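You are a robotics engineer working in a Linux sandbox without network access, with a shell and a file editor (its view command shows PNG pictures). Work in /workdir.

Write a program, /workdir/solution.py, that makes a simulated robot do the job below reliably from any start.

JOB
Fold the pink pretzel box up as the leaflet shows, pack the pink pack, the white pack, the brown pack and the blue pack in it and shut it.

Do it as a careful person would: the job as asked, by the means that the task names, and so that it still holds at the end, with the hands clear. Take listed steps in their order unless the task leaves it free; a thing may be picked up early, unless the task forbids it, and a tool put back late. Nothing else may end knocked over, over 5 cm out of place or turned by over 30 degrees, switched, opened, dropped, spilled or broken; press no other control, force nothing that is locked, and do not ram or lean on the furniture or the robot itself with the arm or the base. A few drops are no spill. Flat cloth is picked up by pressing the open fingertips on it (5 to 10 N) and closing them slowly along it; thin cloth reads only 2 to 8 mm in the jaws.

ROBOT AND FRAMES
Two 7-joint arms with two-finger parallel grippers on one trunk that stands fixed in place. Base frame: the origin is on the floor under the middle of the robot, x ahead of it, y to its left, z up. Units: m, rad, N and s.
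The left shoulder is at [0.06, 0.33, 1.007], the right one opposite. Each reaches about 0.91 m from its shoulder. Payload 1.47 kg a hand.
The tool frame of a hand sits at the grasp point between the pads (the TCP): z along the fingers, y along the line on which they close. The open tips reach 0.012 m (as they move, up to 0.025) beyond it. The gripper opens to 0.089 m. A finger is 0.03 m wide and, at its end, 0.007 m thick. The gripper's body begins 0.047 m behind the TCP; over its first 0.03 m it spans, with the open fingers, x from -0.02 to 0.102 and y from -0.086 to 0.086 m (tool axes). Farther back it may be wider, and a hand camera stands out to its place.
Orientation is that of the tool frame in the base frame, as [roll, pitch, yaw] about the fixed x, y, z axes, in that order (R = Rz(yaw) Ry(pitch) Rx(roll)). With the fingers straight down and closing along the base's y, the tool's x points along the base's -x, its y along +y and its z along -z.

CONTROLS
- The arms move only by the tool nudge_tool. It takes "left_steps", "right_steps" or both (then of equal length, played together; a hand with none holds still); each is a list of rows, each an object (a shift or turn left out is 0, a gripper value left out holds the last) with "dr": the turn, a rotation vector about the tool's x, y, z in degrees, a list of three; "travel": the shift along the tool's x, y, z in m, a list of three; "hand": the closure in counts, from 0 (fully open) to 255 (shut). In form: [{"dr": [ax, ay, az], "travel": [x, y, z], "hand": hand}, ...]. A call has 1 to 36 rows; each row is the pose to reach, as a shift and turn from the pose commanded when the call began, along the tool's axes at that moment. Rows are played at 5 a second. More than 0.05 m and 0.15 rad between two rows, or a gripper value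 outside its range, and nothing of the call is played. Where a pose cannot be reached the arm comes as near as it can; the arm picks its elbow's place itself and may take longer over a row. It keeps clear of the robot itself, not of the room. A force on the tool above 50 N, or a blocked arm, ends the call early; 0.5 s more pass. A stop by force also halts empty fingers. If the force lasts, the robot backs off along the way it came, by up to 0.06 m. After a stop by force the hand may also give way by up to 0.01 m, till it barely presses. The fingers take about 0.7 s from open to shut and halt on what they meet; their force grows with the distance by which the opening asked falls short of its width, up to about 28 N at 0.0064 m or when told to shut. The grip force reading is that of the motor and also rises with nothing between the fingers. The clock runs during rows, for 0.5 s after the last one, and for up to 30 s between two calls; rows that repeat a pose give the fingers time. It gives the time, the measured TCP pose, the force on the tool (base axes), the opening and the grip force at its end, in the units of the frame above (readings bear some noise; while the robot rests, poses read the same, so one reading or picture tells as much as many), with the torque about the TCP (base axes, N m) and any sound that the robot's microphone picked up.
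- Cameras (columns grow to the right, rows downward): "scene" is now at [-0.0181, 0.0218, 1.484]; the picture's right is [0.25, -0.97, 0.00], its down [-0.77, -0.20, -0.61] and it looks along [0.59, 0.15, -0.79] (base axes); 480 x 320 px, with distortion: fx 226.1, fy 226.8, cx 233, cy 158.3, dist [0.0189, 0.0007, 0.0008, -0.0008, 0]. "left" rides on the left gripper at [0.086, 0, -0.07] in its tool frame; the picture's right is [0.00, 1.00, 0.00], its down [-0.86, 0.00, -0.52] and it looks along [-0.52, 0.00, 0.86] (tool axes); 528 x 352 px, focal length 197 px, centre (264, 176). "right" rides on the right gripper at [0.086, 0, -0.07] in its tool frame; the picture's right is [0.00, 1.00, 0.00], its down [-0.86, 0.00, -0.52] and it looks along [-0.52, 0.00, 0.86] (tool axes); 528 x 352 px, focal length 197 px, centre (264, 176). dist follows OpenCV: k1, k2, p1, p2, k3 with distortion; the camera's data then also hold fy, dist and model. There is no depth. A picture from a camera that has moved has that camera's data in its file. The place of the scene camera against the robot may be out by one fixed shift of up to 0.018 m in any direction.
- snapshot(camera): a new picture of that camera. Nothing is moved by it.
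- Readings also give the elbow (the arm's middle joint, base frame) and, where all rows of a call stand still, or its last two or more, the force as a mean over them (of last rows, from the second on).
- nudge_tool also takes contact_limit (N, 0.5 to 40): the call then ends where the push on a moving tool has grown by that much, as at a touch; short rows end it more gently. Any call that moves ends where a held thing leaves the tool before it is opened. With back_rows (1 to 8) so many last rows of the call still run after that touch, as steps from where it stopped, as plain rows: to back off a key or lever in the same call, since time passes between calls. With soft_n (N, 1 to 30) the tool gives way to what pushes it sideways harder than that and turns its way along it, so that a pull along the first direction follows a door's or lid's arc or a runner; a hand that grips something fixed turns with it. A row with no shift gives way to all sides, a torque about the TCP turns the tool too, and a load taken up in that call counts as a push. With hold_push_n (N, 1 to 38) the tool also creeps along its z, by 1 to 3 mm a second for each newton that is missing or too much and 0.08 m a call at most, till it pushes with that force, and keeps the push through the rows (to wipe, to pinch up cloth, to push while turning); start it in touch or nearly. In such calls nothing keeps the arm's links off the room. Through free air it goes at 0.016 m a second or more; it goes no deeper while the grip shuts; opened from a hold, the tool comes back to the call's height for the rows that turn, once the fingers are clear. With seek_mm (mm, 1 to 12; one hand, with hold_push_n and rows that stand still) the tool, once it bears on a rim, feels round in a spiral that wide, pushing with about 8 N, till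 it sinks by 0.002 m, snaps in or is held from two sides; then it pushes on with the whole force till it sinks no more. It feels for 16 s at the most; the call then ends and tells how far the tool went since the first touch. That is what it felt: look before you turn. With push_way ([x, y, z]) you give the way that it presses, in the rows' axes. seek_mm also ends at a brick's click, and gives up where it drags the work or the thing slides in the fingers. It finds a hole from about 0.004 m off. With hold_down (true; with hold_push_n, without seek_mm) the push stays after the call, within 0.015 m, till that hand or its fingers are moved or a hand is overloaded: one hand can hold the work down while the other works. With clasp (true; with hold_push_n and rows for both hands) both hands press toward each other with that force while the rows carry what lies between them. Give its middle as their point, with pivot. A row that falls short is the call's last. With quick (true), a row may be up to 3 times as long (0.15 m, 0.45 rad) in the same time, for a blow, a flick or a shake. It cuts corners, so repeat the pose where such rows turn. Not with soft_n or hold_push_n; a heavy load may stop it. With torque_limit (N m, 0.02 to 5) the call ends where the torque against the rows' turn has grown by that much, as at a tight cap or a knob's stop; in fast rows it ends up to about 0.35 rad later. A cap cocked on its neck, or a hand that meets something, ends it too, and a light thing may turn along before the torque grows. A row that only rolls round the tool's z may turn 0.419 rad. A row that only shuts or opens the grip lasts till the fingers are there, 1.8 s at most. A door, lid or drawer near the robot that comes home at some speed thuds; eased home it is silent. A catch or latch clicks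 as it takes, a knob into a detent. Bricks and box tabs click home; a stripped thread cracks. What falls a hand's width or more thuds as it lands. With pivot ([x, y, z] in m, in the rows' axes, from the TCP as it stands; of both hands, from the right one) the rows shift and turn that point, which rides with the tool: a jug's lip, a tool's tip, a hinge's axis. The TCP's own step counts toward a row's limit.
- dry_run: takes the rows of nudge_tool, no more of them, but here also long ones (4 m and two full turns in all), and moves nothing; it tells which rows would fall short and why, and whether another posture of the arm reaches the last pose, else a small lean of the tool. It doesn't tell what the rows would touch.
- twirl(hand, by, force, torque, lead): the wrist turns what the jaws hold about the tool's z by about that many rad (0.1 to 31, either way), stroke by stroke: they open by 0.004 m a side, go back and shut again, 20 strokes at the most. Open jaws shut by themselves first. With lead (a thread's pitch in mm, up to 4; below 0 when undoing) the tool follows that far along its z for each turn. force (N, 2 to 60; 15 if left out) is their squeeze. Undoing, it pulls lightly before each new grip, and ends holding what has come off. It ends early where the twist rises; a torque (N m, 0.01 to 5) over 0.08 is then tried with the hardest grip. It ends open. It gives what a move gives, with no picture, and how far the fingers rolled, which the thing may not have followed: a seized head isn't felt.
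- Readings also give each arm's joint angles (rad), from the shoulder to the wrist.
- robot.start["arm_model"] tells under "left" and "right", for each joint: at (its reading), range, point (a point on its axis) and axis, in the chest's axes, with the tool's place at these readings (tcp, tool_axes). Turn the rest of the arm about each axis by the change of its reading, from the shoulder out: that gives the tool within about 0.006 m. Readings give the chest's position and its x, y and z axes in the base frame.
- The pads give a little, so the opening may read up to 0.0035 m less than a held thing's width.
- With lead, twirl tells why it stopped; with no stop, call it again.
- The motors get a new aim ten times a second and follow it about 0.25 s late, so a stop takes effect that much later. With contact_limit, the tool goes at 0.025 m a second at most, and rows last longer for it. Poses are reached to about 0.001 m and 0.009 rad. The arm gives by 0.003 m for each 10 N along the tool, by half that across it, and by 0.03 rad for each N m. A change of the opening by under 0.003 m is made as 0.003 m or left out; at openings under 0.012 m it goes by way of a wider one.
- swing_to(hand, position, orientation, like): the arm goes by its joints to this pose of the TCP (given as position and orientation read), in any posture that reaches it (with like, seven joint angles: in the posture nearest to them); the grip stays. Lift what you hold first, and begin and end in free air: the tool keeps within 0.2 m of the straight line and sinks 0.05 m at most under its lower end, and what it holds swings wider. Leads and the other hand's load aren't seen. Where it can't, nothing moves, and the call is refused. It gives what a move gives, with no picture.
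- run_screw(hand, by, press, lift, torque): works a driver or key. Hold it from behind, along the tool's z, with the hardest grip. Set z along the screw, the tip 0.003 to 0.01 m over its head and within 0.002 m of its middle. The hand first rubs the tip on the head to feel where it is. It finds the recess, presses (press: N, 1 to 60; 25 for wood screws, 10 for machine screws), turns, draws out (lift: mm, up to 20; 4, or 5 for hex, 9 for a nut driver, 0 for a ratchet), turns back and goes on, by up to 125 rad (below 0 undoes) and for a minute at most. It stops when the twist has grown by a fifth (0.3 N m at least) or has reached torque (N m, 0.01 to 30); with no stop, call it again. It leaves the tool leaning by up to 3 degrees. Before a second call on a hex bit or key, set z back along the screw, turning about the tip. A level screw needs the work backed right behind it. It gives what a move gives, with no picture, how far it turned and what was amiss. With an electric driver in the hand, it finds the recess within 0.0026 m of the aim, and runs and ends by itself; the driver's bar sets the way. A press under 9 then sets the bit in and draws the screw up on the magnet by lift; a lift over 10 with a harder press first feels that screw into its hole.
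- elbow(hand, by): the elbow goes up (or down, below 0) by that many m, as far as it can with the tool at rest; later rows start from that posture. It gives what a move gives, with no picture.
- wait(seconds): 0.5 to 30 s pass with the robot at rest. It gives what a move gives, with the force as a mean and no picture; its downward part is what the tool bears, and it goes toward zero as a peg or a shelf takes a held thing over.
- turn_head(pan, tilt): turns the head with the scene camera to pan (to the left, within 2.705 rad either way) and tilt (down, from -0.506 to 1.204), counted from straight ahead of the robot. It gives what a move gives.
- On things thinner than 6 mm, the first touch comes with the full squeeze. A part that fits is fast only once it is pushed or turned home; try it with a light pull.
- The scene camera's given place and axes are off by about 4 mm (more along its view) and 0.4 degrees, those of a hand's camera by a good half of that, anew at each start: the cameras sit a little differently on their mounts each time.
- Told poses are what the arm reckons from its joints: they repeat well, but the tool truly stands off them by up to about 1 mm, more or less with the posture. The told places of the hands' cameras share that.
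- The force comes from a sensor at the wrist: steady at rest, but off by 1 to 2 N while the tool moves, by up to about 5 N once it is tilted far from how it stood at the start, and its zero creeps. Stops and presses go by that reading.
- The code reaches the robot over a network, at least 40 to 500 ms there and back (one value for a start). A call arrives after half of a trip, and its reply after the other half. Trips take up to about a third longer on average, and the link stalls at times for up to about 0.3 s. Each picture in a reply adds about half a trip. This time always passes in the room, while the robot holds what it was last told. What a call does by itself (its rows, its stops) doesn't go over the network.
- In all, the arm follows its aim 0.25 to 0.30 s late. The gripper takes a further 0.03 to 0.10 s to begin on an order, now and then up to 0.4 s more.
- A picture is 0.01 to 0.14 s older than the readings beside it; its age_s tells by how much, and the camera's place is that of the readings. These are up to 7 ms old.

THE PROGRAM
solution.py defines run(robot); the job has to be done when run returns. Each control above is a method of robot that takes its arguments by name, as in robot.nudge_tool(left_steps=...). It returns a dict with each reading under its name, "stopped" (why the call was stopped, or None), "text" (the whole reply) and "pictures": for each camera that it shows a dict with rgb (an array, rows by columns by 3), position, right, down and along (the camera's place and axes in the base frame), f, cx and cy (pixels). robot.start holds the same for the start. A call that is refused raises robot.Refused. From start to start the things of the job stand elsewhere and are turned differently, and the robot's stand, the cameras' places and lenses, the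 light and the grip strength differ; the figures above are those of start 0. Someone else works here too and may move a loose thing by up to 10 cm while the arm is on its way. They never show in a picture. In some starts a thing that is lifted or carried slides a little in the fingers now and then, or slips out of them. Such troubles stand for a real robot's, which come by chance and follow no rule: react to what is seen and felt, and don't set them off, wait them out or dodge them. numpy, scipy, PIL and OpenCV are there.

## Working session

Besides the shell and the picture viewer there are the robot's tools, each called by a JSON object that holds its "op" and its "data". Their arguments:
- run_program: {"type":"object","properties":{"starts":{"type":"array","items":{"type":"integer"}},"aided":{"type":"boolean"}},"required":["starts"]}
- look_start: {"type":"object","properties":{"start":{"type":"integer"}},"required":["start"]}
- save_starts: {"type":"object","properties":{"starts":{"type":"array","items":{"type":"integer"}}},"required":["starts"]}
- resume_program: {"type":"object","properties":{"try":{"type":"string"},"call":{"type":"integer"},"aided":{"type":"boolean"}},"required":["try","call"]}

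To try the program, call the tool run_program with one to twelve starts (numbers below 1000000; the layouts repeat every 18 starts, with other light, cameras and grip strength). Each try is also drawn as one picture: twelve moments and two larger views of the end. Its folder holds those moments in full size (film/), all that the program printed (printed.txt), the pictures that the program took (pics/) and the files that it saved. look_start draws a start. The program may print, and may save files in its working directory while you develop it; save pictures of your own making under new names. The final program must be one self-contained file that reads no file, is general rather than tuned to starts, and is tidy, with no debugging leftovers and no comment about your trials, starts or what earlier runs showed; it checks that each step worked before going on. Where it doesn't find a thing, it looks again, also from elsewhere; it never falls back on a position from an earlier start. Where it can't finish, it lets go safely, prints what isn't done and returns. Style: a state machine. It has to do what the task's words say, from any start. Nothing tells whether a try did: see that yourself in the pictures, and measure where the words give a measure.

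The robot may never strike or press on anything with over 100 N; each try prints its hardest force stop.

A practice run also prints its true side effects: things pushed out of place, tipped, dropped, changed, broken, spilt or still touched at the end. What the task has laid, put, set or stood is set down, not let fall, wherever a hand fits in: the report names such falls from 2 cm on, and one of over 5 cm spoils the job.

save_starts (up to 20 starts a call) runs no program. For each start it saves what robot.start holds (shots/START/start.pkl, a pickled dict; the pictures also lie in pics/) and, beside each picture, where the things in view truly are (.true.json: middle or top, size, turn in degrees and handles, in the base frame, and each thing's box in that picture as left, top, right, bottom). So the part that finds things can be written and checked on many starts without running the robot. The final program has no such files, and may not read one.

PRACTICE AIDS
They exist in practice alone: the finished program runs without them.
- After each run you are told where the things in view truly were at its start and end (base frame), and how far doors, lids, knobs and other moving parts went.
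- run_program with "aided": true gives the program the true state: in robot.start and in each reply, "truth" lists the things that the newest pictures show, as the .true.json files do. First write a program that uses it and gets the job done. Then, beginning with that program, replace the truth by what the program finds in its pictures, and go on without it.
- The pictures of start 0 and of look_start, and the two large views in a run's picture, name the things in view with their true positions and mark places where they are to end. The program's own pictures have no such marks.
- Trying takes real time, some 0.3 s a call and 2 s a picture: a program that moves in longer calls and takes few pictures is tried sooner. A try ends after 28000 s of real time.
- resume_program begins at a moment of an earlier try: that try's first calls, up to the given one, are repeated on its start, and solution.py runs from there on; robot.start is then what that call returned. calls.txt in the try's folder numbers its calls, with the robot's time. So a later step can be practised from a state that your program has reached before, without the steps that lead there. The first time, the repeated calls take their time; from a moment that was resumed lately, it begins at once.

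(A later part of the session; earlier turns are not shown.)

```bash
cd /workdir && cat dev/skills.py
```

```text
# ---------------------------------------------------------------- holding and moving the box

def settle_on(arm, newtons):
    """Press down, and go on pressing while the other hand works."""
    for push in (newtons / 2, newtons):
        arm.press(push, -Z)
        arm.move(arm.shifted(arm.force * (0.7, 0.7, 0) * newtons / push))
    arm.press(newtons, -Z, rows=4, hold_down=True)


class Hold:
    """A way of pinning the box: which hand presses where, how it stands, how hard it presses and what that folds."""

    def __init__(self, hand, point, axes, width, newtons, folds=()):
        self.hand, self.point, self.axes, self.width, self.newtons = hand, np.array(point), axes, width, newtons
        self.folds = dict(folds)

    def over(self, box, height):
        return box.pose(self.point + Z * height, self.axes, self.width)

    def apply(self, arm, box):
        arm.move(self.over(box, max(70 - self.point[2], 22)))
        arm.tare()
        arm.lower(self.over(box, 6))
        settle_on(arm, self.newtons)
        require(-15 < arm.height - self.point[2] < 6, f'the {self.hand} hand did not come down on the card')


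FLOOR_FRONT = Hold('right', (0, -45, 3), grip_axes(0, 270, 35), 0, 28)
FLOOR_BACK = Hold('left', (0, 45, 3), grip_axes(0, 90, 30), 0, 28)
BACK_EARS = Hold('left', (0, 88, 53), grip_axes(90), OPEN, 16, {'far side': 91, 'near side': 91})
FLOOR_MIDDLE = Hold('right', (40, -10, 1), grip_axes(0, 290, 8), 0, 30)
LID_FLAT = Hold('right', (0, 185, 3), grip_axes(0, 270, 25), 0, 25)
WALL_TOP = Hold('right', (0, -94.5, 54), grip_axes(270, 270, 12), OPEN, 12)


def drag(rig, box, goal):
    """Slide the open blank under the tips of both hands, which go a little further since they slip."""
    def at(arm, place, z):
        if arm is rig.left:
            return place.world((0, back, z)), grip_axes(0), 0.0
        return place.world((0, front, z)), grip_axes(10, 190, lean), 0.0
    front, back = (-170, 200) if box.angles['front wall'] < 10 else (0, 250)
    for lean in (0, 15, 30):
        if all(rig.right.reaches(at(rig.right, place, z)) for place in (box, goal) for z in (0, 110)):
            break
    arms = (rig.left, rig.right)
    for arm in arms:
        arm.travel(at(arm, box, 22))
        arm.tare()
        arm.lower(at(arm, box, 6))
    for arm in arms:
        arm.press(8, -Z, hold_down=True)
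    way = max(8, *(np.linalg.norm(at(arm, goal, 0)[0] - at(arm, box, 0)[0]) for arm in arms))
    places = [box.toward(goal, share) for share in np.linspace(0, 1.15 + 5 / way, min(36, 4 + int(way / 10)))]
    rig.move_both(*[[at(arm, place, arm.aim[2] - TABLE) for place in places] for arm in arms], hold_push_n=8)
    for arm in arms:
        arm.withdraw()


def at_front_wall(box, z, width):
    return box.pose((0, -EAR, z), grip_axes(0), width)


def grip_front_wall(arm, box):
    arm.travel(at_front_wall(box, 70, 34))
    arm.tare()
    arm.lower(at_front_wall(box, 25, 34))
    arm.move(at_front_wall(box, 25, 0), at_front_wall(box, 25, 0), close=12)
    require(2.5 < arm.opening < 9, 'the front wall is not in the fingers')


def slide_by_front_wall(arm, box, goal):
    arm.move(*[at_front_wall(box.toward(goal, share), 26, 0) for share in np.linspace(0, 1, 5)],
             at_front_wall(goal, 24.5, 0), step=10, spin=2.5)


def release_front_wall(arm):
    arm.move(arm.shifted(width=30), close=10)
    arm.move(arm.raised(110))


# ---------------------------------------------------------------- folding
# A `hinge` is a frame on a crease with x along the flat panel; r is the distance out from that crease.

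NOD = 15.0                       # keeps the left wrist clear of its shoulder at the lid's near corner


def outer_pad(hinge, camera, r, z, lean, width=OPEN, nod=0.0):
    """The pose that has the end of the outer finger's pad at r, z. `nod` tips the wrist towards the camera's side."""
    axes = grip_axes(camera, 0, lean) @ turn(Y, -nod)
    return hinge.pose(np.array([r, 0, z]) - turn(Y, lean) @ X * width / 2, axes, width)


def against_panel(length, degrees):
    """Where the end of an upright finger stands (r, z) when it holds a panel at that angle."""
    cos, sin = polar(1, degrees)
    if degrees <= 90:
        overlap = np.interp(degrees, (0, 30, 50, 70, 90), (0, 0, 2, 7, 14))
        return np.array([length * cos + CARD / 2 * sin, length * sin - overlap])
    return np.array([(length - 14) * cos + CARD / 2 * sin, (length - 14) * sin + CARD / 2 * (1 - cos)])


def fold_panel(arm, hinge, camera, length, last, overhang=False, narrow=OPEN):
    """Carry a flat panel's edge up on a finger pad, and push the panel over to `last`, since card springs back."""
    lean = 6 if overhang else 4
    at = lambda r, z: outer_pad(hinge, camera, r, z, lean, np.interp(r, (-20, 15), (narrow, OPEN)))
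    arm.travel(at(length + 7, 18))
    arm.tare()
    if overhang:
        arm.lower(at(length + 7, -4), at(length + 3, -4))
    else:
        arm.move(at(length + 5, 6), at(length + 4, 2), step=6)
        arm.press(3.5, -Z)
    arm.press(6, hinge.axes @ -X, rows=10)
    off_edge = lambda point: (point - at(length, 0)[0]) @ hinge.axes
    if not overhang and off_edge(arm.tip)[0] > -8:
        arm.press(14, -Z)
    offset = np.array([max(off_edge(arm.aim)[0], -10), off_edge(arm.tip)[2]])
    arm.move(*[at(*against_panel(length, a) + offset * np.interp(a, (45, 100), (1, 0)))
               for a in np.r_[0:40:4.5, 44:last:8, last]])
    arm.move(*[at(*against_panel(length, a)) for a in np.arange(last, 85, -15)], at(14, length - 5), at(16, length + 25))
    arm.resync()


def fold_ear(arm, box, side, end):
    """Sweep an ear round its crease into the box."""
    def at(degrees, lift=0.0):
        along, inward = polar(42, degrees)
        u = 92 - inward + np.interp(degrees, (40, 85), (PAD, -PAD))
        z = np.interp(degrees, (20, 90, 150), (12, 30, 22))
        return box.pose((SIDES[side] * u, ENDS[end] * (EAR + along + 13), z + lift), grip_axes(0))
    arm.travel(at(-45, 60), height=90)
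    arm.move(at(-45), step=15)
    arm.move(*[at(a) for a in np.linspace(-25, 168, 22)], step=12)
    arm.move(at(135), at(120, 65), step=15)


def straighten_side(arm, box, side):
    """Push a side that has sagged outward upright again."""
    at = lambda u, z: box.pose((SIDES[side] * (u + PAD), -50, z), grip_axes(0))
    arm.travel(at(124, 85), height=90)
    arm.move(at(124, 36), step=20)
    arm.move(at(86, 36), at(104, 40), step=10)
    arm.move(at(108, 90))


def scoop(arm, hinge, camera, length, last, nod=0.0):
    """Get a finger pad under a row of panels where it overhangs the table, and swing the row up."""
    pad = lambda r, z, lean=20.0: outer_pad(hinge, camera, r, z, lean, nod=nod * lean / 20)
    arm.travel(pad(length + 10, 22))
    arm.tare()
    arm.lower(pad(length + 8, -10))
    arm.strained = True
    arm.move(pad(length - 3.5, -10), step=6)
    arm.move(*[pad(*polar(length - np.interp(a, (0, 40, 90), (4, 12, 17)), a), np.interp(a, (40, 90), (20, 0)))
               for a in np.r_[0:last:10, last]], step=12)


def front_hinge(box, u=0.0):
    return box.child(u, -WALL, -90)


def raise_front_wall(arm, box):
    hinge = front_hinge(box, -64)
    scoop(arm, hinge, 90, 112, 102)
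    arm.move(outer_pad(hinge, 90, 10, 95, 0), outer_pad(hinge, 90, 45, 88, 0), outer_pad(hinge, 90, 100, 80, 0),
             outer_pad(hinge, 90, 110, 130, 0), step=15)
    arm.resync()


def straddle(hinge, wall, inner, along, lean, width=None):
    """The inner finger's tip on the inner wall and the outer one's on the front wall, which stand at these angles."""
    tip = polar(54, wall) + polar(4.7, wall + min(inner - wall - 12, 90)) + polar(along, inner)
    tip += polar(CARD / 2, inner - 90) + (0, CARD / 2)
    normal, across = polar(1, wall - 90), polar(1, -lean)
    if width is None:
        width = (CARD / 2 - (tip - (0, CARD / 2)) @ normal) / (across @ normal)
    return outer_pad(hinge, 90, *(tip + across * width), lean, width)


def roll_inner_wall(arm, box):
    """Roll the inner wall over the front ears, and keep it pinched against the front wall."""
    hinge = front_hinge(box, 54)
    at = lambda r, z, lean, width: outer_pad(hinge, 90, r, z, lean, width)
    if box.angles['inner wall'] < 30:
        arm.travel(at(122, 45, 45, 0))
        arm.move(at(75, 45, 45, 0), step=12)
        start = [straddle(hinge, 40, 85, 32, 45, 0), straddle(hinge, 65, 115, 32, 45, 30)]
    else:                        # it is creased already and leans in by itself
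        arm.travel(at(80, 55, 45, 68))
        start = [at(44, 26, 45, 68), at(24, 39, 45, 60)]
    arm.move(*start, *[straddle(hinge, *state) for state in (
        (83, 140, 32, 45, 46), (89, 165, 33, 43), (90, 190, 35, 36), (90, 215, 36, 25), (90, 240, 36, 12),
        (90, 250, 36, 8), (90, 260, 36, 3), (90, 270, 36, 0))], step=8, close=6)
    pinch = hinge.pose((-2.4, 0, 18), grip_axes(90))
    arm.move(pinch, pinch)
    require(2.5 < arm.opening < 9, 'the inner wall did not come down against the front wall')


def press_tabs(arm, pincher, box):
    """Press on the top of the pinched wall, ever harder, until both tabs have clicked home."""
    over = lambda v, z: box.pose((-68, v, z), grip_axes(65, 185, 16))
    with suppress(Setback):
        arm.rig.call('elbow', hand=pincher.hand, by=0.1)
    arm.move(over(25, 100))
    arm.move(over(-EAR, 74), step=20)
    arm.tare()
    arm.lower(over(-EAR, 62))
    arm.press(10, -Z)
    arm.press(20, -Z, hold_down=True)
    pincher.move(pincher.shifted(width=16), close=16)
    for newtons in (20, 29, 38):
        if arm.rig.clicks < 2:
            arm.press(newtons, -Z)
    arm.withdraw(80)
    arm.move(over(25, 100))


def tuck_ear(arm, box, side):
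    """Push a back ear flat against its side, so that it springs back no further than square."""
    def at(degrees, z=24.0):
        along, across = polar(45, degrees)
        return box.pose((SIDES[side] * (85 - across / 2), 86.5 + along + PAD, z), grip_axes(90), across + 9)
    arm.travel(at(60, 85), height=85)
    arm.move(at(60), step=15)
    arm.move(*[at(a) for a in range(70, 181, 10)], step=10, close=8)
    arm.move(*[at(a) for a in (160, 130, 100, 80)], at(80, 85), step=15, close=15)


def raise_back_wall(arm, box):
    """Scoop the lid up, pull the back wall upright by it, and lay the lid back for its wings to be folded."""
    hinge = box.child(-60, LID, 90)
    grip = lambda point, width=0.0: hinge.pose((point[0], 0, point[1]), grip_axes(-90), width)
    along_lid = lambda wall, lid, length: polar(54, wall) - (54, 0) + polar(length, lid)
    scoop(arm, hinge, -90, 212, 90, NOD)
    arm.move(outer_pad(hinge, -90, CARD / 2, 190, 0, 8), close=20)
    arm.move(grip((0, 190)), grip((0, 190)))
    arm.tare()
    arm.move(*[grip(along_lid(a, np.interp(a, (45, 90), (90, 104)), 178)) for a in range(20, 91, 10)], step=10)
    pull = hinge.axes @ turn(Y, -104) @ X
    arm.press(6, pull, rows=12)
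    upright = arm.force @ pull < -3
    arm.move(*[grip(along_lid(wall, lid, 167) + (0, 17)) for wall, lid in
               ((75, 100), (55, 90), (35, 75), (20, 60), (10, 45), (5, 30), (2, 20))], step=14)
    arm.move(arm.shifted(width=50), close=12)
    arm.resync()
    arm.move(arm.raised(185), step=15)
    require(upright, 'the back wall did not come up')


def swing_lid_over(arm, box):
    """Lift the lid by its overhanging corner, stand the back wall up, and ease the wings and the flap in."""
    at = lambda u, v, z, lean=35.0: box.pose((u, v, z), grip_axes(0, 90, lean) @ turn(Y, NOD * u / 72))

    def behind_lid(u, wall, lid, along, lean):
        return at(u, *(WALL, 0) + polar(54, wall) + polar(along, wall + lid) + polar(6, wall + lid - 90), lean)
    arm.travel(at(-72, FLAP + 26, 22))
    arm.tare()
    arm.lower(at(-72, FLAP + 22, -17))
    arm.move(at(-72, FLAP + 2, -17), step=8)
    arm.move(*[behind_lid(*state) for state in
               ((-72, 0, 10, 160, 35), (-68, 5, 25, 152, 35), (-60, 15, 45, 148, 40), (-30, 25, 65, 140, 40))], step=12)
    arm.move(at(0, 135, 60), at(0, 128, 22), at(0, 108, 24), at(0, 94.5, 32), at(0, 94, 50), step=10)
    for state in ((42, 12, 35), (52, 18, 32), (62, 28, 28), (69, 45, 22), (74, 60, 16), (78, 70, 12), (83, 75, 8)):
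        arm.move(behind_lid(0, 90, *state), step=6)
        require(np.linalg.norm(arm.force) < 12, 'the lid caught on something')


def press_lid_home(arm, box):
    at = lambda v, z: box.pose((0, v, z), grip_axes(0))
    arm.move(at(-20, 70), at(-55, 68), step=8)
    arm.tare()
    arm.press(8, -Z, rows=12)
    shut = arm.height < 58
    arm.withdraw()
    require(shut, 'the lid did not go down')


# ---------------------------------------------------------------- handling the packs
# A pack's frame has x along its length; the fingers close across it.

GRIP_HEIGHT, SPREAD, SQUEEZED = 10.0, PACK[1] + 12, PACK[1] - 3
LOW, HIGH = 28.0, 66.0           # lifts that clear the other packs and the tray, and the box's walls


class Grip:
    """How a pack is held: the wrist's lean, how far behind the pack's middle the fingers are, and how high up."""

    def __init__(self, lean=0.0, behind=0.0):
        self.lean, self.behind = lean, behind
        self.height = GRIP_HEIGHT + 5 * math.sin(math.radians(lean))

    def pose(self, place, lift, width=SQUEEZED):
        return place.pose((-self.behind, 0, self.height + lift), grip_axes(0, 180, self.lean), width)

    def suits(self, arm, place):
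        return all(arm.reaches(self.pose(place, lift)) for lift in (0, 100))


def over_pack(arm, place, grip, height):
    """A pose from which the camera looks nearly straight down on that pack, so that a tilted one is not misplaced."""
    poses = [place.pose((-behind, 0, height), grip_axes(0, 180, max(lean, grip.lean)), SPREAD)
             for behind, lean in ((20, 22), (35, 10), (35, 0), (0, 0))]
    return next(filter(arm.reaches, poses), poses[-1])


def take_pack(arm, place, grip):
    """Go down round the pack as far as the fingers get, and grip it. Gives False if that did not work."""
    arm.move(grip.pose(place, 52, SPREAD))
    arm.tare()
    arm.move(grip.pose(place, 0, SPREAD), step=6, contact_limit=4)
    if arm.height < 2 * PACK[2] - 3:
        grip.height = arm.aim[2] - TABLE
        arm.move(arm.shifted(width=SQUEEZED), arm.shifted(width=SQUEEZED), close=8)
        arm.carrying = arm.blocked and arm.opening < SPREAD - 4
    return arm.carrying


def draw_pack(arm, place, goal, grip):
    """Draw a pack aside by pressing on its top; one that stands on edge falls flat."""
    arm.move(arm.shifted(width=SPREAD), (*arm.raised(70)[:2], SPREAD), step=20)
    arm.move(grip.pose(place, 60, 0), close=35)
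    arm.tare()
    arm.move(grip.pose(place, 5, 0), step=6, contact_limit=2)
    arm.press(3, -Z)
    arm.move(arm.shifted(goal.origin - place.origin), step=5, hold_push_n=3)


def carry_pack(arm, place, grip, lift):
    arm.move(arm.raised(grip.height + lift), step=20)
    arm.glide(grip.pose(place, lift))


def set_pack_down(arm, place, grip, floor=0.0):
    arm.tare()
    arm.move(Grip(grip.lean, grip.behind).pose(place, floor + 2), step=8, contact_limit=5)
    require(arm.height < grip.height + floor + 12, 'the pack came down on something')
    arm.carrying, width = False, arm.opening + 6
    arm.move(arm.shifted(width=width), arm.shifted(width=width), arm.shifted(Z * 55, width), step=14)


def push_pack(arm, place, by):
    """Push a pack that lies in the box sideways, to its left or (below 0) its right."""
    side = math.copysign(1, by)
    at = lambda y, z, width=0.0: place.pose((0, y, z), grip_axes(0), width)
    arm.move(at(-side * 46, 65), at(-side * 46, 30), step=15)
    arm.lower(at(-side * 46, 9))
    arm.move(at(by - side * 39.5, 9), at(by - side * 46, 9), step=6)
    arm.move(arm.raised(65), step=20)
```

```bash
cd /workdir && cat dev/eyes.py
```

```text
# ---------------------------------------------------------------- the box

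def mirrored(half):
    return half + [(-u, v) for u, v in reversed(half)]


def blank_panels():
    """name: (parent, a point of the hinge, the way the panel runs from it, outline), on the flat blank.

    u runs from the near side to the far side and v from the front wall to the lid.
    """
    panels = {
        'floor': (None, (0, 0), (0, 1), mirrored([(SIDE, -WALL), (SIDE, WALL)])),
        'front wall': ('floor', (0, -WALL), (0, -1), mirrored([(83, -WALL), (83, -141.1)])),
        'wall top': ('front wall', (0, -141.1), (0, -1), mirrored([(81, -141.1), (81, -145.8)])),
        'inner wall': ('wall top', (0, -145.8), (0, -1), mirrored([(81, -145.8), (78.5, -196.8), (63, -196.8),
                                                                  (60, -199.3), (31, -199.3), (28, -196.8)])),
        'back wall': ('floor', (0, WALL), (0, 1), mirrored([(83, WALL), (83, LID)])),
        'lid': ('back wall', (0, LID), (0, 1), mirrored([(WING, LID), (WING, FLAP)])),
        'flap': ('lid', (0, FLAP), (0, 1), mirrored([(74.5, FLAP), (64.5, 353.5)]))}
    for side, s in SIDES.items():
        panels[side + ' side'] = ('floor', (s * SIDE, 0), (s, 0),
                                  [(s * SIDE, -EAR), (s * 137.1, -EAR), (s * 137.1, EAR), (s * SIDE, EAR)])
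        for end, e in ENDS.items():
            ear = [(85, EAR), (135.6, EAR), (135.6, 124), (126, 143.5), (85, 143.5)]
            panels[f'{side} {end} ear'] = (side + ' side', (0, e * EAR), (0, e), [(s * u, e * v) for u, v in ear])
        wing = [(WING, 146.5), (91, 150), (103, 160), (114, 175), (126, 197.5), (126, 285), (WING, 303)]
        panels[side + ' wing'] = ('lid', (s * WING, 0), (s, 0), [(s * u, v) for u, v in wing])
    return panels


PANELS = blank_panels()


class Box(Frame):
    """The box as it is believed to be: the middle of its floor, and the angle of every fold."""

    def __init__(self, x, y, yaw, angles=None):
        super().__init__(x, y, yaw)
        self.angles = {**dict.fromkeys(PANELS, 0.0), **(angles or {})}

    def at(self, place):
        return Box(place.x, place.y, place.yaw, self.angles)

    def folded(self, angles):
        return Box(self.x, self.y, self.yaw, {**self.angles, **angles})

    def faces(self, eye=np.zeros(3)):
        """name: (corners of the panel's face that is seen from `eye`, {fold that carries it: (axis, pivot)})."""
        placed, faces = {None: (self.axes, self.origin + Z * CARD / 2, {})}, {}
        for name, (parent, hinge, way, outline) in PANELS.items():
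            R, t, folds = placed[parent]
            pivot, axis = np.array([*hinge, 0.0]), np.array([way[1], -way[0], 0.0])
            folds = {**folds, name: (R @ axis, t + R @ pivot)}
            R = R @ turn(axis, self.angles[name])
            t = folds[name][1] - R @ pivot
            face = math.copysign(CARD / 2, (eye - t) @ R[:, 2])
            placed[name], faces[name] = (R, t, folds), (np.array([(u, v, face) for u, v in outline]) @ R.T + t, folds)
        return faces


# ---------------------------------------------------------------- pictures

def ramp(values, low, high):
    return np.clip((values - low) / (high - low), 0, 1)


def sample(image, pixels, outside=0.0):
    pixels = np.asarray(pixels, np.float32)
    return cv2.remap(image, pixels[..., 0], pixels[..., 1], cv2.INTER_LINEAR, borderValue=(outside,) * 3)


def table_grid(xs, ys, z):
    return np.stack(np.broadcast_arrays(np.asarray(xs, float)[:, None], np.asarray(ys, float), TABLE + z), -1)


def filled(shape, polygons):
    mask = np.zeros(shape, np.float32)
    for polygon in polygons:
        cv2.fillPoly(mask, [np.round(np.clip(polygon, -4000, 4000) * 16).astype(np.int32)], 1.0, shift=4)
    return mask


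class Sight:
    """A picture of a hand camera. `mount` is that camera's error: a shift in mm and a turn in degrees."""

    def __init__(self, picture, mount):
        rgb, self.f = np.asarray(picture['rgb'], np.float32), picture['f']
        self.centre = np.array([picture['cx'], picture['cy']]) - 0.5
        if 'dist' in picture:
            lens = lambda fy: np.array([[self.f, 0, self.centre[0]], [0, fy, self.centre[1]], [0, 0, 1]])
            rgb = cv2.undistort(rgb, lens(picture['fy']), np.array(picture['dist']), None, lens(self.f))
        self.told_eye = np.array(picture['position']) * 1000
        self.told_axes = np.array([picture[axis] for axis in ('right', 'down', 'along')]).T
        self.mount, self.shape = mount, rgb.shape[:2]
        self.rose = rgb @ np.float32([1, -2, 1])
        self.logs = np.log(cv2.GaussianBlur(rgb, (0, 0), 0.6) + 8)
        self.contrast = np.sqrt(sum(cv2.Sobel(self.logs, -1, *order) ** 2 for order in ((1, 0), (0, 1))).mean(2)) / 8
        light, red, blue = self.logs[..., 1], *(self.logs[..., i] - self.logs[..., 1] for i in (0, 2))
        woody = (red > 0.03) & (blue < -0.2) & (light > 4)
        wood = [np.median(part[woody]) for part in (light, red, blue)] if woody.sum() > 3000 else (5.0, 0.19, -0.34)
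        self.tint = np.dstack([light - wood[0], red - wood[1], blue - wood[2]]).astype(np.float32)
        _, red, blue = cv2.split(self.tint)
        self.pink = ramp(red + blue, 0.30, 0.40) * ramp(red, -0.04, 0.02) * ramp(light, 3.7, 4.0)
        self.wood = ramp(blue, 0.21, 0.13) * ramp(red, -0.18, -0.12) * ramp(light, 3.6, 3.9)
        self.card_odds = 1.3 * self.pink - 0.7 * self.wood - 0.3

    @property
    def eye(self):
        return self.told_eye + self.told_axes @ self.mount[:3]

    @property
    def axes(self):
        return self.told_axes @ turn(self.mount[3:], 1)

    def project(self, points):
        local = (points - self.eye) @ self.axes
        return self.f * local[..., :2] / np.maximum(local[..., 2:], 5.0) + self.centre

    def plan(self, image, grid, outside=0.0):
        return sample(image, self.project(grid), outside)

    def silhouette(self, box):
        return filled(self.shape, [self.project(corners) for corners, _ in box.faces(self.eye).values()])


# ---------------------------------------------------------------- finding the box

BLOOM = 0.45                     # pixels by which the card looks larger than it is


def search_box(box, sights):
    """The place on the whole table at which the box covers the most pink and the least wood."""
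    cell, half = 6.0, 64
    xs, ys = np.arange(100, 1000, cell), np.arange(-600, 900, cell)
    best = (-np.inf, box)
    plans = [sight.plan(sight.card_odds, table_grid(xs, ys, 0)) for sight in sights]
    for yaw in np.arange(-90, 90, 4.0):
        guess, score = box.at(Frame(box.x, box.y, yaw)), 0
        for sight, plan in zip(sights, plans):
            rays = [corners - sight.eye for corners, _ in guess.faces().values()]
            shadows = [sight.eye + ray * (TABLE - sight.eye[2]) / np.minimum(ray[:, 2:], -20) for ray in rays]
            kernel = filled((2 * half + 1,) * 2, [(s - guess.origin)[:, 1::-1] / cell + half for s in shadows])
            score = score + cv2.filter2D(plan, -1, kernel, borderType=cv2.BORDER_CONSTANT)
        i, j = np.unravel_index(np.argmax(score), score.shape)
        best = max(best, (score[i, j], box.at(Frame(xs[i], ys[j], yaw))), key=lambda pair: pair[0])
    return best[1]


def outline_marks(box, sight, reach):
    """Points of the box's silhouette, and how far out, in pixels, the picture shows its edge at each.

    Gives the points, their outward normals, those offsets, the folds that carry each point and the
    number of points at which the picture plainly disagrees. Panels seen edge-on show no pink and are left out.
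    """
    points, ways, carriers, edge_on = [], [], [], []
    for corners, folds in box.faces(sight.eye).values():
        normal, view = np.cross(*(corners[1:3] - corners[0])), sight.eye - corners.mean(0)
        if abs(normal @ view) < 0.2 * np.linalg.norm(normal) * np.linalg.norm(view):
            edge_on.append(sight.project(corners))
        for start, end in zip(corners, np.roll(corners, -1, 0)):
            count = int(np.linalg.norm(end - start) / 7)
            points += [start + (end - start) * (k + 1) / (count + 1) for k in range(count)]
            ways += [(end - start) / np.linalg.norm(end - start)] * count
            carriers += [folds] * count
    points = np.array(points)
    pixels = sight.project(points)
    normals = (sight.project(points + ways) - pixels)[:, ::-1] * (1, -1)
    normals /= np.linalg.norm(normals, axis=1, keepdims=True) + 1e-9
    across = lambda image, steps: sample(image, pixels[:, None] + normals[:, None] * np.array(steps)[:, None])
    covered = across(sight.silhouette(box), (-4, -2, 2, 4)) @ (1, 1, -1, -1)
    normals *= np.sign(covered)[:, None]
    usable = (np.abs(covered) > 1.7) & np.all((pixels > 6) & (pixels < np.array(sight.shape[::-1]) - 7), axis=1)
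    usable &= across(filled(sight.shape, edge_on), (-4, -2, 0, 2)).sum(1) < 0.1
    steps = np.arange(-reach - 3, reach + 3.1, 0.5)
    drop = cv2.filter2D(across(sight.rose, steps), -1, np.float32([[1, 2, 2, 1.5, 0, -1.5, -2, -2, -1]]) / 6.5)
    pink, wood = across(sight.pink, steps), across(sight.wood, steps)
    peak = 6 + np.argmax((drop * np.roll(pink, 5, 1) * (1 - np.roll(pink, -5, 1)))[:, 6:-6], axis=1)
    rows = np.arange(len(points))
    near = peak[:, None] + np.arange(-3, 4)
    weights = np.maximum(drop[rows[:, None], near] - 0.6 * drop[rows, peak, None], 1e-6)
    offsets = (steps[near] * weights).sum(1) / weights.sum(1) - BLOOM
    found = usable & (drop[rows, peak] > 15) & (pink[rows, peak - 5] > 0.5) & (pink[rows, peak + 5] < 0.5)
    wrong = usable & ~found & ((wood[:, :4].mean(1) > 0.5) | (pink[:, -4:].mean(1) > 0.5))
    return points[found], normals[found], offsets[found], [carriers[i] for i in rows[found]], wrong.sum()


def fit_box(box, sights, loose=(), doubt=20.0, mounts=()):
    """Fit the box's place, known to about `doubt`, and its `loose` folds to the edges in the pictures.

    The cameras' `mounts`, if given, are fitted as well. Gives None if the pictures don't agree.
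    """
    spread = np.array([doubt, doubt, doubt / 3] + [8] * len(loose) + [2.5, 2.5, 3, 0.3, 0.3, 0.3] * len(mounts))
    state = prior = np.concatenate([[box.x, box.y, box.yaw], [box.angles[name] for name in loose], *mounts])
    for reach in (14, 9, 5, 3, 3):
        slopes, offsets, wrong = [], [], 0
        for sight in sights:
            points, normals, offset, carriers, disagree = outline_marks(box, sight, reach)
            if len(points) < 3:
                continue
            spin = lambda axis, pivot, p=points: np.cross(axis, p - pivot) * math.pi / 180
            motions = [X + 0 * points, Y + 0 * points, spin(Z, box.origin)]
            for name in loose:
                carried = np.array([name in folds for folds in carriers])
                motions.append(spin(*carriers[carried.argmax()][name]) * carried[:, None] if carried.any() else 0 * points)
            for mount in mounts:
                own = sight.axes.T * (mount is sight.mount)
                motions += [0 * points - axis for axis in own] + [-spin(axis, sight.eye) for axis in own]
            slopes.append(((sight.project(points + motions) - sight.project(points)) * normals).sum(-1).T)
            offsets.append(offset)
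            wrong += disagree
        if not slopes:
            return None
        slopes, offsets = np.vstack(slopes), np.concatenate(offsets)
        change = np.zeros(len(state))
        for scale in (reach, reach / 2, reach / 4, 0.8):
            weighted = slopes.T / (1 + ((offsets - slopes @ change) / scale) ** 2)
            change = np.linalg.solve(weighted @ slopes + np.diag(spread ** -2.0),
                                     weighted @ offsets + (prior - state) / spread ** 2)
        state = state + change
        box = Box(*state[:3], {**box.angles, **dict(zip(loose, state[3:]))})
        for mount, values in zip(mounts, state[3 + len(loose):].reshape(-1, 6)):
            mount[:] = values
    agree = np.sum(np.abs(offsets - slopes @ change) < 1.5)
    box.agreement = agree, len(offsets) + wrong
    return box if agree >= 20 and agree >= 0.7 * (len(offsets) + wrong) else None


def read_fold(box, sights, name):
    """The box with that fold at the angle whose silhouette suits the pictures best."""
    def score(angle):
        fit = sum(np.vdot(sight.silhouette(box.folded({name: angle})), sight.card_odds) for sight in sights)
        return fit - abs(angle - box.angles[name])
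    return box.folded({name: max(np.arange(0.0, 101, 4), key=score)})


# ---------------------------------------------------------------- finding the table

CELL = 5.0
MAP_X, MAP_Y = np.arange(200, 950, CELL), np.arange(-850, 850, CELL)


def on_map(polygons):
    return filled((len(MAP_X), len(MAP_Y)), [(p[:, 1::-1] - (MAP_Y[0], MAP_X[0])) / CELL for p in polygons]) > 0


def share_under(marked, yaw, half_length, half_width):
    """For every place on the map, the share of marked cells under a rectangle that lies there."""
    outline = rectangle(Frame(0, 0, yaw), (-half_length, half_length), (-half_width, half_width))
    kernel = filled((49, 49), [outline[:, 1::-1] / CELL + 24])
    return cv2.filter2D(marked.astype(np.float32), -1, kernel / kernel.sum())


def rectangle(frame, us, vs):
    return frame.world([(us[0], vs[0], 0), (us[1], vs[0], 0), (us[1], vs[1], 0), (us[0], vs[1], 0)])


def footprint(pack, margin):
    return rectangle(pack, *[(-size / 2 - margin, size / 2 + margin) for size in PACK[:2]])


class Table:
    """The wooden top: its front edge (x), its left end (y) and a map of where it is bare."""

    def __init__(self, sights):
        wood = lambda xs, ys: np.max([sight.plan(sight.wood, table_grid(xs, ys, 0)) for sight in sights], axis=0)
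        xs = np.arange(180.0, 620)
        self.edge = self.steepest(xs, wood(xs, np.arange(-400, 400, 4)).mean(1), 'front edge')
        ys = np.arange(900.0, 200, -1)
        self.left_end = self.steepest(ys, wood(self.edge + np.arange(10, 320, 4), ys).mean(0), 'left end')
        self.bare = wood(MAP_X, MAP_Y) > 0.4

    @staticmethod
    def steepest(places, profile, what):
        rise = np.convolve(profile, np.r_[np.ones(6), 0, -np.ones(6)] / 6, 'valid')
        require(rise.max() > 0.15, f"the table's {what} was not found")
        return float(places[6 + rise.argmax()])


# ---------------------------------------------------------------- finding the packs

BANDS = {'pink': (-0.05, 0.23, 0.38), 'white': (0.33, -0.15, 0.25),          # against the wood: log brightness,
         'brown': (-0.80, 0.06, 0.23), 'blue': (0.10, -0.51, 0.48)}          # log red/green and log blue/green
# A pack's top face: its width, its height and the doubt that it earns. The pack lies flat, tilted, on another, on edge.
TOPS = (PACK[1], PACK[2], 0.0), (PACK[1], 33.0, 0.1), (PACK[1], 43.0, 0.17), (PACK[2], PACK[1], 0.2)
LIKELY, CERTAIN = 0.85, 1.15     # scores of something that looks like a pack


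def pack_kernels(yaw, cell, width):
    """Weights over the top of a pack at this heading: for edges that run across it, and for edges of any kind."""
    reach = np.arange(-int(52 / cell), int(52 / cell) + 1) * cell
    along, across, _ = np.abs(np.moveaxis((table_grid(reach, reach, 0) - Z * TABLE) @ turn(Z, yaw), -1, 0))
    out, between_sides = np.maximum(along - PACK[0] / 2, across - width / 2), ramp(width / 2 - across, 1, 4)
    bell = lambda distance, blur: np.exp(-0.5 * (distance / max(blur, cell / 2)) ** 2)
    sides, ends, band_edges, band, contents, around = (np.float32(k / k.sum()) for k in (
        bell(across - width / 2, 1.2) * ramp(along, 37, 34), bell(along - PACK[0] / 2, 1.2) * between_sides,
        bell(along - 5, 1.0) * between_sides, ramp(along, 2.8, 1.8) * between_sides,
        ramp(out, -4, -8) * ramp(along, 7, 10), bell(out - 7, 3)))
    return 0.4 * ends + 0.7 * band_edges - 0.8 * sides, 0.9 * contents - 0.5 * band - 0.4 * around


def pack_scores(sight, xs, ys, yaws, top):
    """How well a pack with that top suits the picture, for every heading and every place on the grid."""
    grid = table_grid(xs, ys, top[1])
    colours, contrast = sight.plan(sight.logs, grid), sight.plan(sight.contrast, grid)
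    slope = cv2.Sobel(colours, -1, 0, 1) + 1j * cv2.Sobel(colours, -1, 1, 0)
    grain = np.tanh(contrast / 0.03) * (slope ** 2).sum(2) / ((abs(slope) ** 2).sum(2) + 1e-6)
    for yaw in yaws:
        plans = np.float32((grain * np.exp(-2j * math.radians(yaw))).real), np.tanh(contrast / 0.05)
        yield sum(cv2.filter2D(plan, -1, kernel, borderType=cv2.BORDER_CONSTANT)
                  for plan, kernel in zip(plans, pack_kernels(yaw, xs[1] - xs[0], top[0]))) - top[2]


def spot_packs(sight, xs, ys, yaws, tops=TOPS[:1]):
    """Everything on that grid that looks like a pack, best first: (score, colour, place, top)."""
    scores = np.array([list(pack_scores(sight, xs, ys, yaws, top)) for top in tops])
    best, spots = scores.max((0, 1)), []
    while best.max() > LIKELY:
        i, j = np.unravel_index(best.argmax(), best.shape)
        kind, k = np.unravel_index(scores[..., i, j].argmax(), scores.shape[:2])
        place, (width, height, _) = Frame(xs[i], ys[j], yaws[k]), tops[kind]
        band = place.world([[(0, share * width, height) for share in np.linspace(-0.4, 0.4, 11)]])
        tint = np.median(sight.plan(sight.tint, band)[0], axis=0)
        spots += [(float(best[i, j]), name, place, tops[kind]) for name, colour in BANDS.items()
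                  if np.linalg.norm((tint - colour) * (0.25, 1, 1)) < 0.15]
        best[np.hypot(xs[:, None] - xs[i], ys - ys[j]) < 42] = 0
    return spots


def find_packs(sights, table):
    """colour: (score, place), for the packs that these pictures show on the table."""
    xs, ys = np.arange(table.edge - 30, table.edge + 520, 2.5), np.arange(-800, table.left_end, 2.5)
    spots = [spot for sight in sights for spot in spot_packs(sight, xs, ys, np.arange(0.0, 180, 10))]
    return {name: (score, place) for score, name, place, _ in sorted(spots, key=lambda spot: spot[0])}


def refine_pack(sight, name, place):
    """The exact place of the pack of that colour, which was last seen at `place`; None if it is not in view."""
    def best_spot(around, reach, cell, yaws, tops):
        steps = np.arange(-reach - 40, reach + 41, cell)
        spots = spot_packs(sight, around.x + steps, around.y + steps, around.yaw + yaws, tops)
        return next((spot[2:] for spot in spots if spot[1] == name), (None, None))
    rough, top = best_spot(place, 130, 2.0, np.arange(-90.0, 90, 10), TOPS)
    return rough and (best_spot(rough, 12, 1.0, np.arange(-8.0, 9, 2), [top])[0] or rough)
```

```bash
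cd /workdir && cat dev/dbg.py dev/vt.py dev/v.py dev/ed.py; grep -E "FIT|STATE|SETBACK" runs/077_start4/log.txt | cut -c1-200 | tail -70
```

```text
# ================================================================ debugging wrapper (not in the final program)
import pickle, traceback, sys, time
np.set_printoptions(suppress=True, precision=1, linewidth=200)
TEXTS = open('texts.txt', 'w'); LOG = open('log.txt', 'w'); SEEN = {}; SHOTS = []; J = [None]; CALLS = [0]
NAMES = {'left side': 'near side', 'right side': 'far side', 'lid flap': 'flap', 'left lid wing': 'near wing', 'right lid wing': 'far wing',
         **{f'{a} {e} ear': f'{b} {e} ear' for a, b in (('left', 'near'), ('right', 'far')) for e in ENDS}}
def log(*a): print(*a, file=LOG, flush=True)
def short(n): return ''.join(w[0] for w in n.split()) if ' ' in n else n[:2]
def truth():
    return {NAMES.get(n, n): t for t in J[0].rig.reply.get('truth', []) for n in [t['name'].replace('pink pretzel box ', '')]}
def true_pose():
    T = truth()
    if 'pink pretzel box' not in T: return None
    t = T['pink pretzel box']; A = [(0, 0)]; B = [t['centre'][:2]]
    for n, uv in (('back wall', (0, WALL)), ('front wall', (0, -WALL)), ('far side', (SIDE, 0)), ('near side', (-SIDE, 0))):
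        if n in T: A.append(uv); B.append(T[n]['pivot'][:2])
    A = np.array(A, float) @ (1, 1j); B = np.array(B) * 1000 @ (1, 1j)
    r = np.vdot(A - A.mean(), B - B.mean()); r = r / abs(r) if len(A) > 2 else np.exp(1j * math.radians(t['yaw'])); c = B.mean() - r * A.mean()
    return Frame(c.real, c.imag, math.degrees(np.angle(r)))
def changes():
    out = []
    for n, t in truth().items():
        if 'now' in t and n in PANELS and abs(t['now'] - SEEN.get(n, 0)) > 2.5: SEEN[n] = t['now']; out.append(f"{short(n)}={t['now']:.0f}")
    return ' '.join(out)
def fr(f): return 'None' if f is None else f'[{f.x:.0f} {f.y:.0f} {f.yaw:.1f}]'
_call = Rig.call
def call(self, control, **a):
    CALLS[0] += 1
    if control in ('nudge_tool', 'swing_to'): who = sys._getframe(2).f_code.co_name + '<' + sys._getframe(3).f_code.co_name
    try: r = _call(self, control, **a)
    except Setback as e: CALLS[0] -= 1; log('   REFUSED', str(e)[:150]); raise
    print(f'#{CALLS[0]}', control, ' | '.join(l for l in r.get('text', '').splitlines() if not re.match(r'(left|right)_|chest|head|time_s|\w+ joints allow', l))[:700], file=TEXTS, flush=True)
    if control in ('nudge_tool', 'swing_to'):
        arm = self.left if 'left_steps' in a or a.get('hand') == 'left' else self.right; b = J[0].box
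        log(f"   #{CALLS[0]} t{r['time_s']:.0f} {arm.hand[0]} {who} {b.local(arm.tip)} F{arm.force @ b.axes} w{arm.opening:.1f}", changes(), (r['stopped'] or '')[:90], r.get('heard') or '')
        r.pop('heard', None)
    return r
Rig.call = call
_look = Arm.look
def look(self):
    s = _look(self); p = self.rig.reply['pictures'][self.hand]; s.index = len(SHOTS)
    SHOTS.append(dict({k: v for k, v in p.items() if k != 'rgb'}, rgb=cv2.imencode('.png', np.asarray(p['rgb'], np.uint8))[1], hand=self.hand, mount=self.mount.copy(),
                      truth=self.rig.reply.get('truth'), box=(J[0].box.x, J[0].box.y, J[0].box.yaw, dict(J[0].box.angles)), call=CALLS[0]))
    return s
Arm.look = look
_fit = fit_box
def fit_box(box, sights, loose=(), *a, **k):
    b = _fit(box, sights, loose, *a, **k); t = true_pose(); T = truth()
    log('  FIT', [s.index for s in sights], fr(b), [int(n) for n in getattr(b, 'agreement', ())], 'err', '' if not (b and t) else f'{t.local(b.origin)[:2]} {b.yaw - t.yaw:.1f}',
        ' '.join(f"{short(n)}={b.angles[n]:.0f}" + (f"({T[n]['now']:.0f})" if n in T else '') for n in loose) if b else fr(t), changes())
    return b
_read = read_fold
def read_fold(box, sights, name):
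    b = _read(box, sights, name); T = truth(); log('  READ', [s.index for s in sights], name, b.angles[name], T[name]['now'] if name in T else ''); return b
_refine = refine_pack
def refine_pack(sight, name, place):
    p = _refine(sight, name, place); t = truth().get(name + ' pack'); f = t and Frame(t['centre'][0] * 1000, t['centre'][1] * 1000, t['yaw'] + 90)
    log('  PACK', name, sight.index, 'guess', fr(place), 'seen', fr(p), 'err', p.local(f.origin)[:2] if p and f else fr(f), *([] if not t else ['z', round(t['centre'][2] * 1000 - 750), 'tilt', t.get('tilt')])); return p
INJECT = None
_move = Arm.move
def move(self, *poses, **o):
    if INJECT and self.carrying and self.blocked and 'contact_limit' not in o and sys._getframe(3).f_code.co_name != 'put_down':
        ps = self.subdivide(poses, o.get('step', 35.0), o.get('spin', 7.0), 25.0)
        hit = [i for i, p in enumerate(ps) if INJECT[0].random() < INJECT[1](J[0].box.local(p[0]))]
        if hit:
            i = hit[0]; self.carrying = False; log('INJECT', J[0].load[0], J[0].box.local(ps[i][0]))
            nxt = ps[min(i + 1, len(ps) - 1)]
            _move(self, *ps[:i], (*ps[i][:2], 56), (*nxt[:2], 62), step=60, spin=8.5); _move(self, self.shifted(Z * 45, 62)); _move(self, self.shifted(width=49)); self.carrying = True
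            raise Setback('injected slip')
    return _move(self, *poses, **o)
Arm.move = move
def staged(name):
    f = getattr(Job, name)
    def g(self):
        j = self; log(f"STATE {name} #{CALLS[0]} t{self.rig.reply['time_s']:.0f}")
        pickle.dump(dict(todo=j.todo, to_stow=j.to_stow, box=(j.box.x, j.box.y, j.box.yaw, j.box.angles), table=j.table and vars(j.table), packs={n: (p.x, p.y, p.yaw) for n, p in j.packs.items()},
                         hold=[k for k, v in globals().items() if isinstance(v, Hold) and v is j.hold], calibrated=j.calibrated, state=name, model={k: j.rig.robot.start[k] for k in ('arm_model', 'chest position')},
                         arms=[(a.aim, a.aim_axes, a.width, a.zero, a.mount, a.strained) for a in (j.left, j.right)]), open(f'state_{CALLS[0]}_{name}.pkl', 'wb'))
        if name in STOP_AT: return None
        try: out = f(self)
        except Setback as e: 
            log('SETBACK', name, e); FAILS.append(1)
            if len(FAILS) > MAX_FAILS: print('ABORT', name, e); return None
            raise
        if name == 'survey': log('  table', j.table.edge, j.table.left_end, {n: fr(p) for n, p in j.packs.items()}, j.left.mount, j.right.mount)
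        return out
    g.__name__ = name; setattr(Job, name, g)
FAILS = []; STOP_AT = (); MAX_FAILS = 2; RESUME = None
for n in ('survey', 'clear', 'align', *STEPS): staged(n)
def run(robot):
    s = RESUME and pickle.loads(RESUME)
    if s: robot.start.update(s['model']); CALLS[0] = RESUME_CALL
    j = J[0] = Job(robot)
    if s:
        j.todo, j.to_stow, j.box, j.calibrated = s['todo'], s['to_stow'], Box(*s['box']), s['calibrated']
        if s['table']: j.table = Table.__new__(Table); vars(j.table).update(s['table'])
        j.packs = {n: Frame(*p) for n, p in s['packs'].items()}; j.hold = globals()[s['hold'][0]] if s['hold'] else None
        for a, v in zip((j.left, j.right), s['arms']): a.aim, a.aim_axes, a.width, a.zero, a.mount, a.strained = v
        first = [getattr(j, s['state'])]; survey = j.survey
        def entry():
            if first: return first.pop()()
            return survey()
        entry.__name__ = 'survey'; j.survey = entry
    try: j.run()
    except Exception: log(traceback.format_exc()); print(traceback.format_exc()[-400:])
    pickle.dump(SHOTS, open('shots.pkl', 'wb')); log('END', j.rig.reply['time_s'], j.todo)
import pickle,time,json
exec(open('/workdir/dev/core.py').read()); exec(open('/workdir/dev/eyes.py').read())
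np.set_printoptions(precision=2,suppress=True,linewidth=150)
def true_box(T):
    P='pink pretzel box'; A=[(0,0)]; B=[T[P]['centre'][:2]]
    for n,uv in (('lid',(0,224.6)),('lid flap',(0,330.5)),('back wall',(0,114.1)),('front wall',(0,-114.1)),('wall top',(0,-143.5)),('left side',(-110.5,0)),('right side',(110.5,0))):
        if P+' '+n in T and abs(T[P+' '+n]['centre'][2]-.741)<.0015: A.append(uv); B.append(T[P+' '+n]['centre'][:2])
    A=np.array(A,float)@(1,1j); B=np.array(B)*1000@(1,1j)
    r=np.vdot(A-A.mean(),B-B.mean()); r=r/abs(r) if len(A)>1 else np.exp(1j*math.radians(T[P]['yaw'])); c=B.mean()-r*A.mean()
    return Box(c.real,c.imag,math.degrees(np.angle(r)))
def draw(s,pic,box,scale=2):
    im=cv2.resize(np.asarray(pic['rgb'],np.uint8)[...,::-1],None,fx=scale,fy=scale,interpolation=cv2.INTER_CUBIC)
    for c,_ in box.faces().values():
        cv2.polylines(im,[np.round(np.clip((s.project(c)+.5)*scale-.5,-4000,4000)*16).astype(np.int32)],True,(0,255,0),1,cv2.LINE_AA,4)
    return im
NAMES = {'left side': 'near side', 'right side': 'far side', 'lid flap': 'flap', 'left lid wing': 'near wing', 'right lid wing': 'far wing',
         **{f'{a} {e} ear': f'{b} {e} ear' for a, b in (('left', 'near'), ('right', 'far')) for e in ENDS}}
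def load(run):
    S=pickle.load(open(f'/workdir/runs/{run}/shots.pkl','rb'))
    for s in S: s['rgb']=cv2.imdecode(s['rgb'],1)
    return S
def tbox(s):
    T={NAMES.get(n,n):t for t in s['truth'] for n in [t['name'].replace('pink pretzel box ','')]}
    if 'pink pretzel box' not in T: return None
    t=T['pink pretzel box']; A=[(0,0)]; B=[t['centre'][:2]]
    for n, uv in (('back wall', (0, WALL)), ('front wall', (0, -WALL)), ('far side', (SIDE, 0)), ('near side', (-SIDE, 0))):
        if n in T: A.append(uv); B.append(T[n]['pivot'][:2])
    A = np.array(A, float) @ (1, 1j); B = np.array(B) * 1000 @ (1, 1j)
    r = np.vdot(A - A.mean(), B - B.mean()); r = r / abs(r) if len(A) > 2 else np.exp(1j * math.radians(t['yaw'])); c = B.mean() - r * A.mean()
    return Box(c.real, c.imag, math.degrees(np.angle(r)), {**s['box'][3], **{n:t['now'] for n,t in T.items() if n in PANELS}})
import sys
exec(open('/workdir/dev/vt.py').read())
A=load(sys.argv[1]); ims=[A[int(i)]['rgb'][...,::-1] for i in sys.argv[2:]]
while len(ims)%3: ims.append(ims[0]*0)
cv2.imwrite('/tmp/a.png',np.vstack([np.hstack(ims[i:i+3]) for i in range(0,len(ims),3)]))
c='dev/core.py'; k='dev/skills.py'; j='dev/job.py'; e='dev/eyes.py'; d='dev/dbg.py'
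def sub(f,a,b):
    s=open(f).read(); assert s.count(a)==1,(f,a,s.count(a)); open(f,'w').write(s.replace(a,b))
def between(f,a,b,new):
    s=open(f).read(); assert s.count(a)==1,(f,a,s.count(a)); i=s.index(a); m=s.index(b,i+1) if b else len(s); open(f,'w').write(s[:i]+new+s[m:])
  FIT [40] [433 -20 15.7] [131, 132] err [-3.  -0.2] -1.0 fbe=89(87) nbe=93(95) 
  FIT [41] [432 -21 15.7] [131, 132] err [-3.2  0.1] -0.8 fbe=89(87) nbe=94(95) 
STATE fold_wings #294 t573
  FIT [43] [433 -20 15.4] [128, 128] err [-2.6 -0.1] -0.6 bw=3 li=22(25) fl=34(33) fbe=89 nbe=96 
  FIT [44] [433 -20 15.6] [90, 91] err [-2.1 -0. ] -0.7 bw=3(1) li=23(25) fl=34(33) fbe=89(87) nbe=96(95) 
  FIT [45] [433 -21 15.6] [89, 89] err [-2.5 -0.3] -0.7 bw=2(-0) li=-1(0) fl=32(33) fbe=89(87) nbe=96(95) 
  FIT [46] [434 -20 15.6] [110, 111] err [-1.3  1.1] -0.6 fl=32(33) fbe=89(87) fw=88(90) nbe=96(95) 
  FIT [47] [435 -22 15.5] [104, 105] err [-1.1 -1.8] -0.7 fl=30(33) fbe=89(87) fw=89(90) nbe=96(95) nw=92(91) 
  FIT [48] [433 -22 15.7] [30, 30] err [-2.6 -0.4] -0.5 fl=88(88) fbe=89(87) fw=89(90) nbe=96(95) nw=92(91) 
STATE fill #344 t679
  FIT [53] [431 -23 15.1] [72, 73] err [-4.  -1.2] -1.2 fl=88(88) fbe=89(87) fw=89 nbe=97(95) nw=89 
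STATE fill #367 t720
  FIT [58] [432 -23 15.2] [64, 66] err [-3.8 -1.3] -1.1 fl=88(88) fbe=89(87) fw=89 nbe=96(95) nw=89 
STATE fill #390 t759
  FIT [63] [431 -23 15.0] [63, 64] err [-4.2 -1.3] -1.2 fl=88(88) fbe=89(87) fw=89 nbe=97(95) nw=88 
STATE fill #413 t800
  FIT [68] [431 -23 15.1] [69, 69] err [-4.  -1.3] -1.1 fl=88(88) fbe=89(87) fw=89 nbe=96(95) nw=89 
STATE shut #430 t827
  FIT [70] [432 -22 15.3] [66, 67] err [-3.8 -1.1] -0.9 fl=88(88) fbe=89(87) fw=89 nbe=96(95) nw=90 
  FIT [71] [431 -23 15.0] [71, 71] err [-4.2 -1.5] -1.3 fl=88(88) fbe=89 fw=89(90) nbe=97 nw=88 
  FIT [72] [431 -23 15.0] [71, 72] err [-4.1 -1.4] -1.3 fl=88(88) fbe=89 fw=89(90) nbe=98 nw=88 
SETBACK shut the lid caught on something
STATE survey #456 t874
  FIT [73, 74] None [] err  [440 -38 15.0] 
  FIT [73, 74] [437 -36 14.0] [293, 314] err [-1.7  3.4] -1.0 fw=88(90) wt=91(85) iw=94(94) bw=41 fl=44(88) fs=88 fbe=89 ffe=87(90) fw=84(90) ns=91 nbe=101 nfe=88(90) nw=90(91) 
STATE clear #463 t884
STATE align #463 t884
  FIT [75] None [] err  [440 -38 14.6] 
SETBACK align the box is not where it was
STATE survey #469 t894
  FIT [76, 77] [437 -35 13.8] [284, 300] err [-1.4  3.8] -1.2 bw=42 fl=44(88) fbe=88 fw=84(90) nbe=103 nw=93(91) 
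STATE clear #474 t898
STATE align #474 t898
  FIT [78] None [] err  [440 -38 14.6] 
SETBACK align the box is not where it was
STATE survey #480 t908
  FIT [79, 80] [437 -35 13.6] [274, 288] err [-1.6  3.8] -1.4 bw=42 fl=44(88) fbe=88 fw=85(90) nbe=105 nw=93(91) 
STATE clear #485 t912
STATE align #485 t912
  FIT [81] [433 -27 13.2] [35, 37] err [-4.4 12.5] -1.4 bw=46(32) fl=65(88) fbe=88(87) fw=85(90) nbe=105(95) nw=111(91) 
  FIT [82] None [] err  [436 -17 17.7] 
SETBACK align the box is not where it was
STATE survey #501 t940
  FIT [83, 84] [434 -14 16.5] [281, 300] err [-1.2  3.6] -1.5 bw=42 fl=66(88) fbe=88 fw=85(90) nbe=106 nw=97(91) 
STATE clear #508 t948
STATE align #508 t948
  FIT [85] [431 -16 16.7] [61, 72] err [-4.4  2.5] -1.0 bw=43(32) fl=96(88) fbe=88(87) fw=85(90) nbe=106(95) nw=106(91) 
STATE shut #510 t951
  FIT [86] [430 -13 16.7] [75, 85] err [-4.5  5.4] -1.0 bw=43(32) fl=100(88) fbe=88(87) fw=85(90) nbe=106(95) nw=106(91) 
  FIT [87] [431 -13 16.7] [73, 81] err [-4.3  6. ] -0.9 bw=43 fl=101(88) fbe=88 fw=85(90) nbe=106 nw=106 
  FIT [88] [431 -13 16.8] [62, 70] err [-4.3  5.1] -0.7 bw=43 fl=100(88) fbe=88 fw=85(90) nbe=106 nw=107 
SETBACK shut the lid caught on something
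STATE survey #538 t1003
  FIT [89, 90] [442 -33 16.4] [225, 295] err [-1.9  4.2] -0.6 bw=47 fl=100(-2) fbe=88 fw=85(90) nbe=107 nw=91(91) 
STATE clear #545 t1012
STATE align #545 t1012
  FIT [91] [442 -44 17.6] [29, 39] err [-5.2 -5.6] 0.6 bw=45(36) fl=112(-2) fbe=88(87) fw=85(90) nbe=107(95) nw=96(91) 
  FIT [92] [432 -26 17.8] [27, 30] err [-4.9 -7.3] 0.1 bw=47 fl=112(-2) fbe=88 fw=85(90) nbe=107 nw=97 
  FIT [93] [430 -24 17.5] [26, 32] err [-5.  -3.9] -0.3 bw=48 fl=117(-2) fbe=88 fw=85(90) nbe=107 nw=99 
STATE shut #564 t1044
  FIT [94] [428 -16 15.8] [33, 38] err [-4.8  3.4] -2.0 bw=49 fl=131(-2) fbe=88 fw=85(90) nbe=107 nw=99 
  FIT [95] [427 -11 14.1] [32, 38] err [-4.2  8.6] -3.7 bw=51 fl=131(-2) fbe=88 fw=85(90) nbe=107 nw=99 
  FIT [96] [427 -13 14.9] [34, 40] err [-4.4  6.8] -2.9 bw=50 fl=140(-2) fbe=88 fw=85(90) nbe=107 nw=100 
SETBACK shut the lid sprang open
STATE survey #603 t1116
  FIT [99, 100] [434 -20 16.6] [307, 309] err [-2.   2.7] -0.4 bw=83 li=61(60) fl=86(-12) fbe=87 fw=89(90) nbe=107 nw=95(91) 
STATE clear #610 t1123
STATE align #610 t1123
  FIT [101] [433 -25 16.7] [84, 84] err [-3.3 -1.2] -0.6 bw=84(84) li=58(60) fl=86(-12) fbe=85(89) fw=89(90) nbe=107(89) nw=98 
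SETBACK align the front wall is not in the fingers
```

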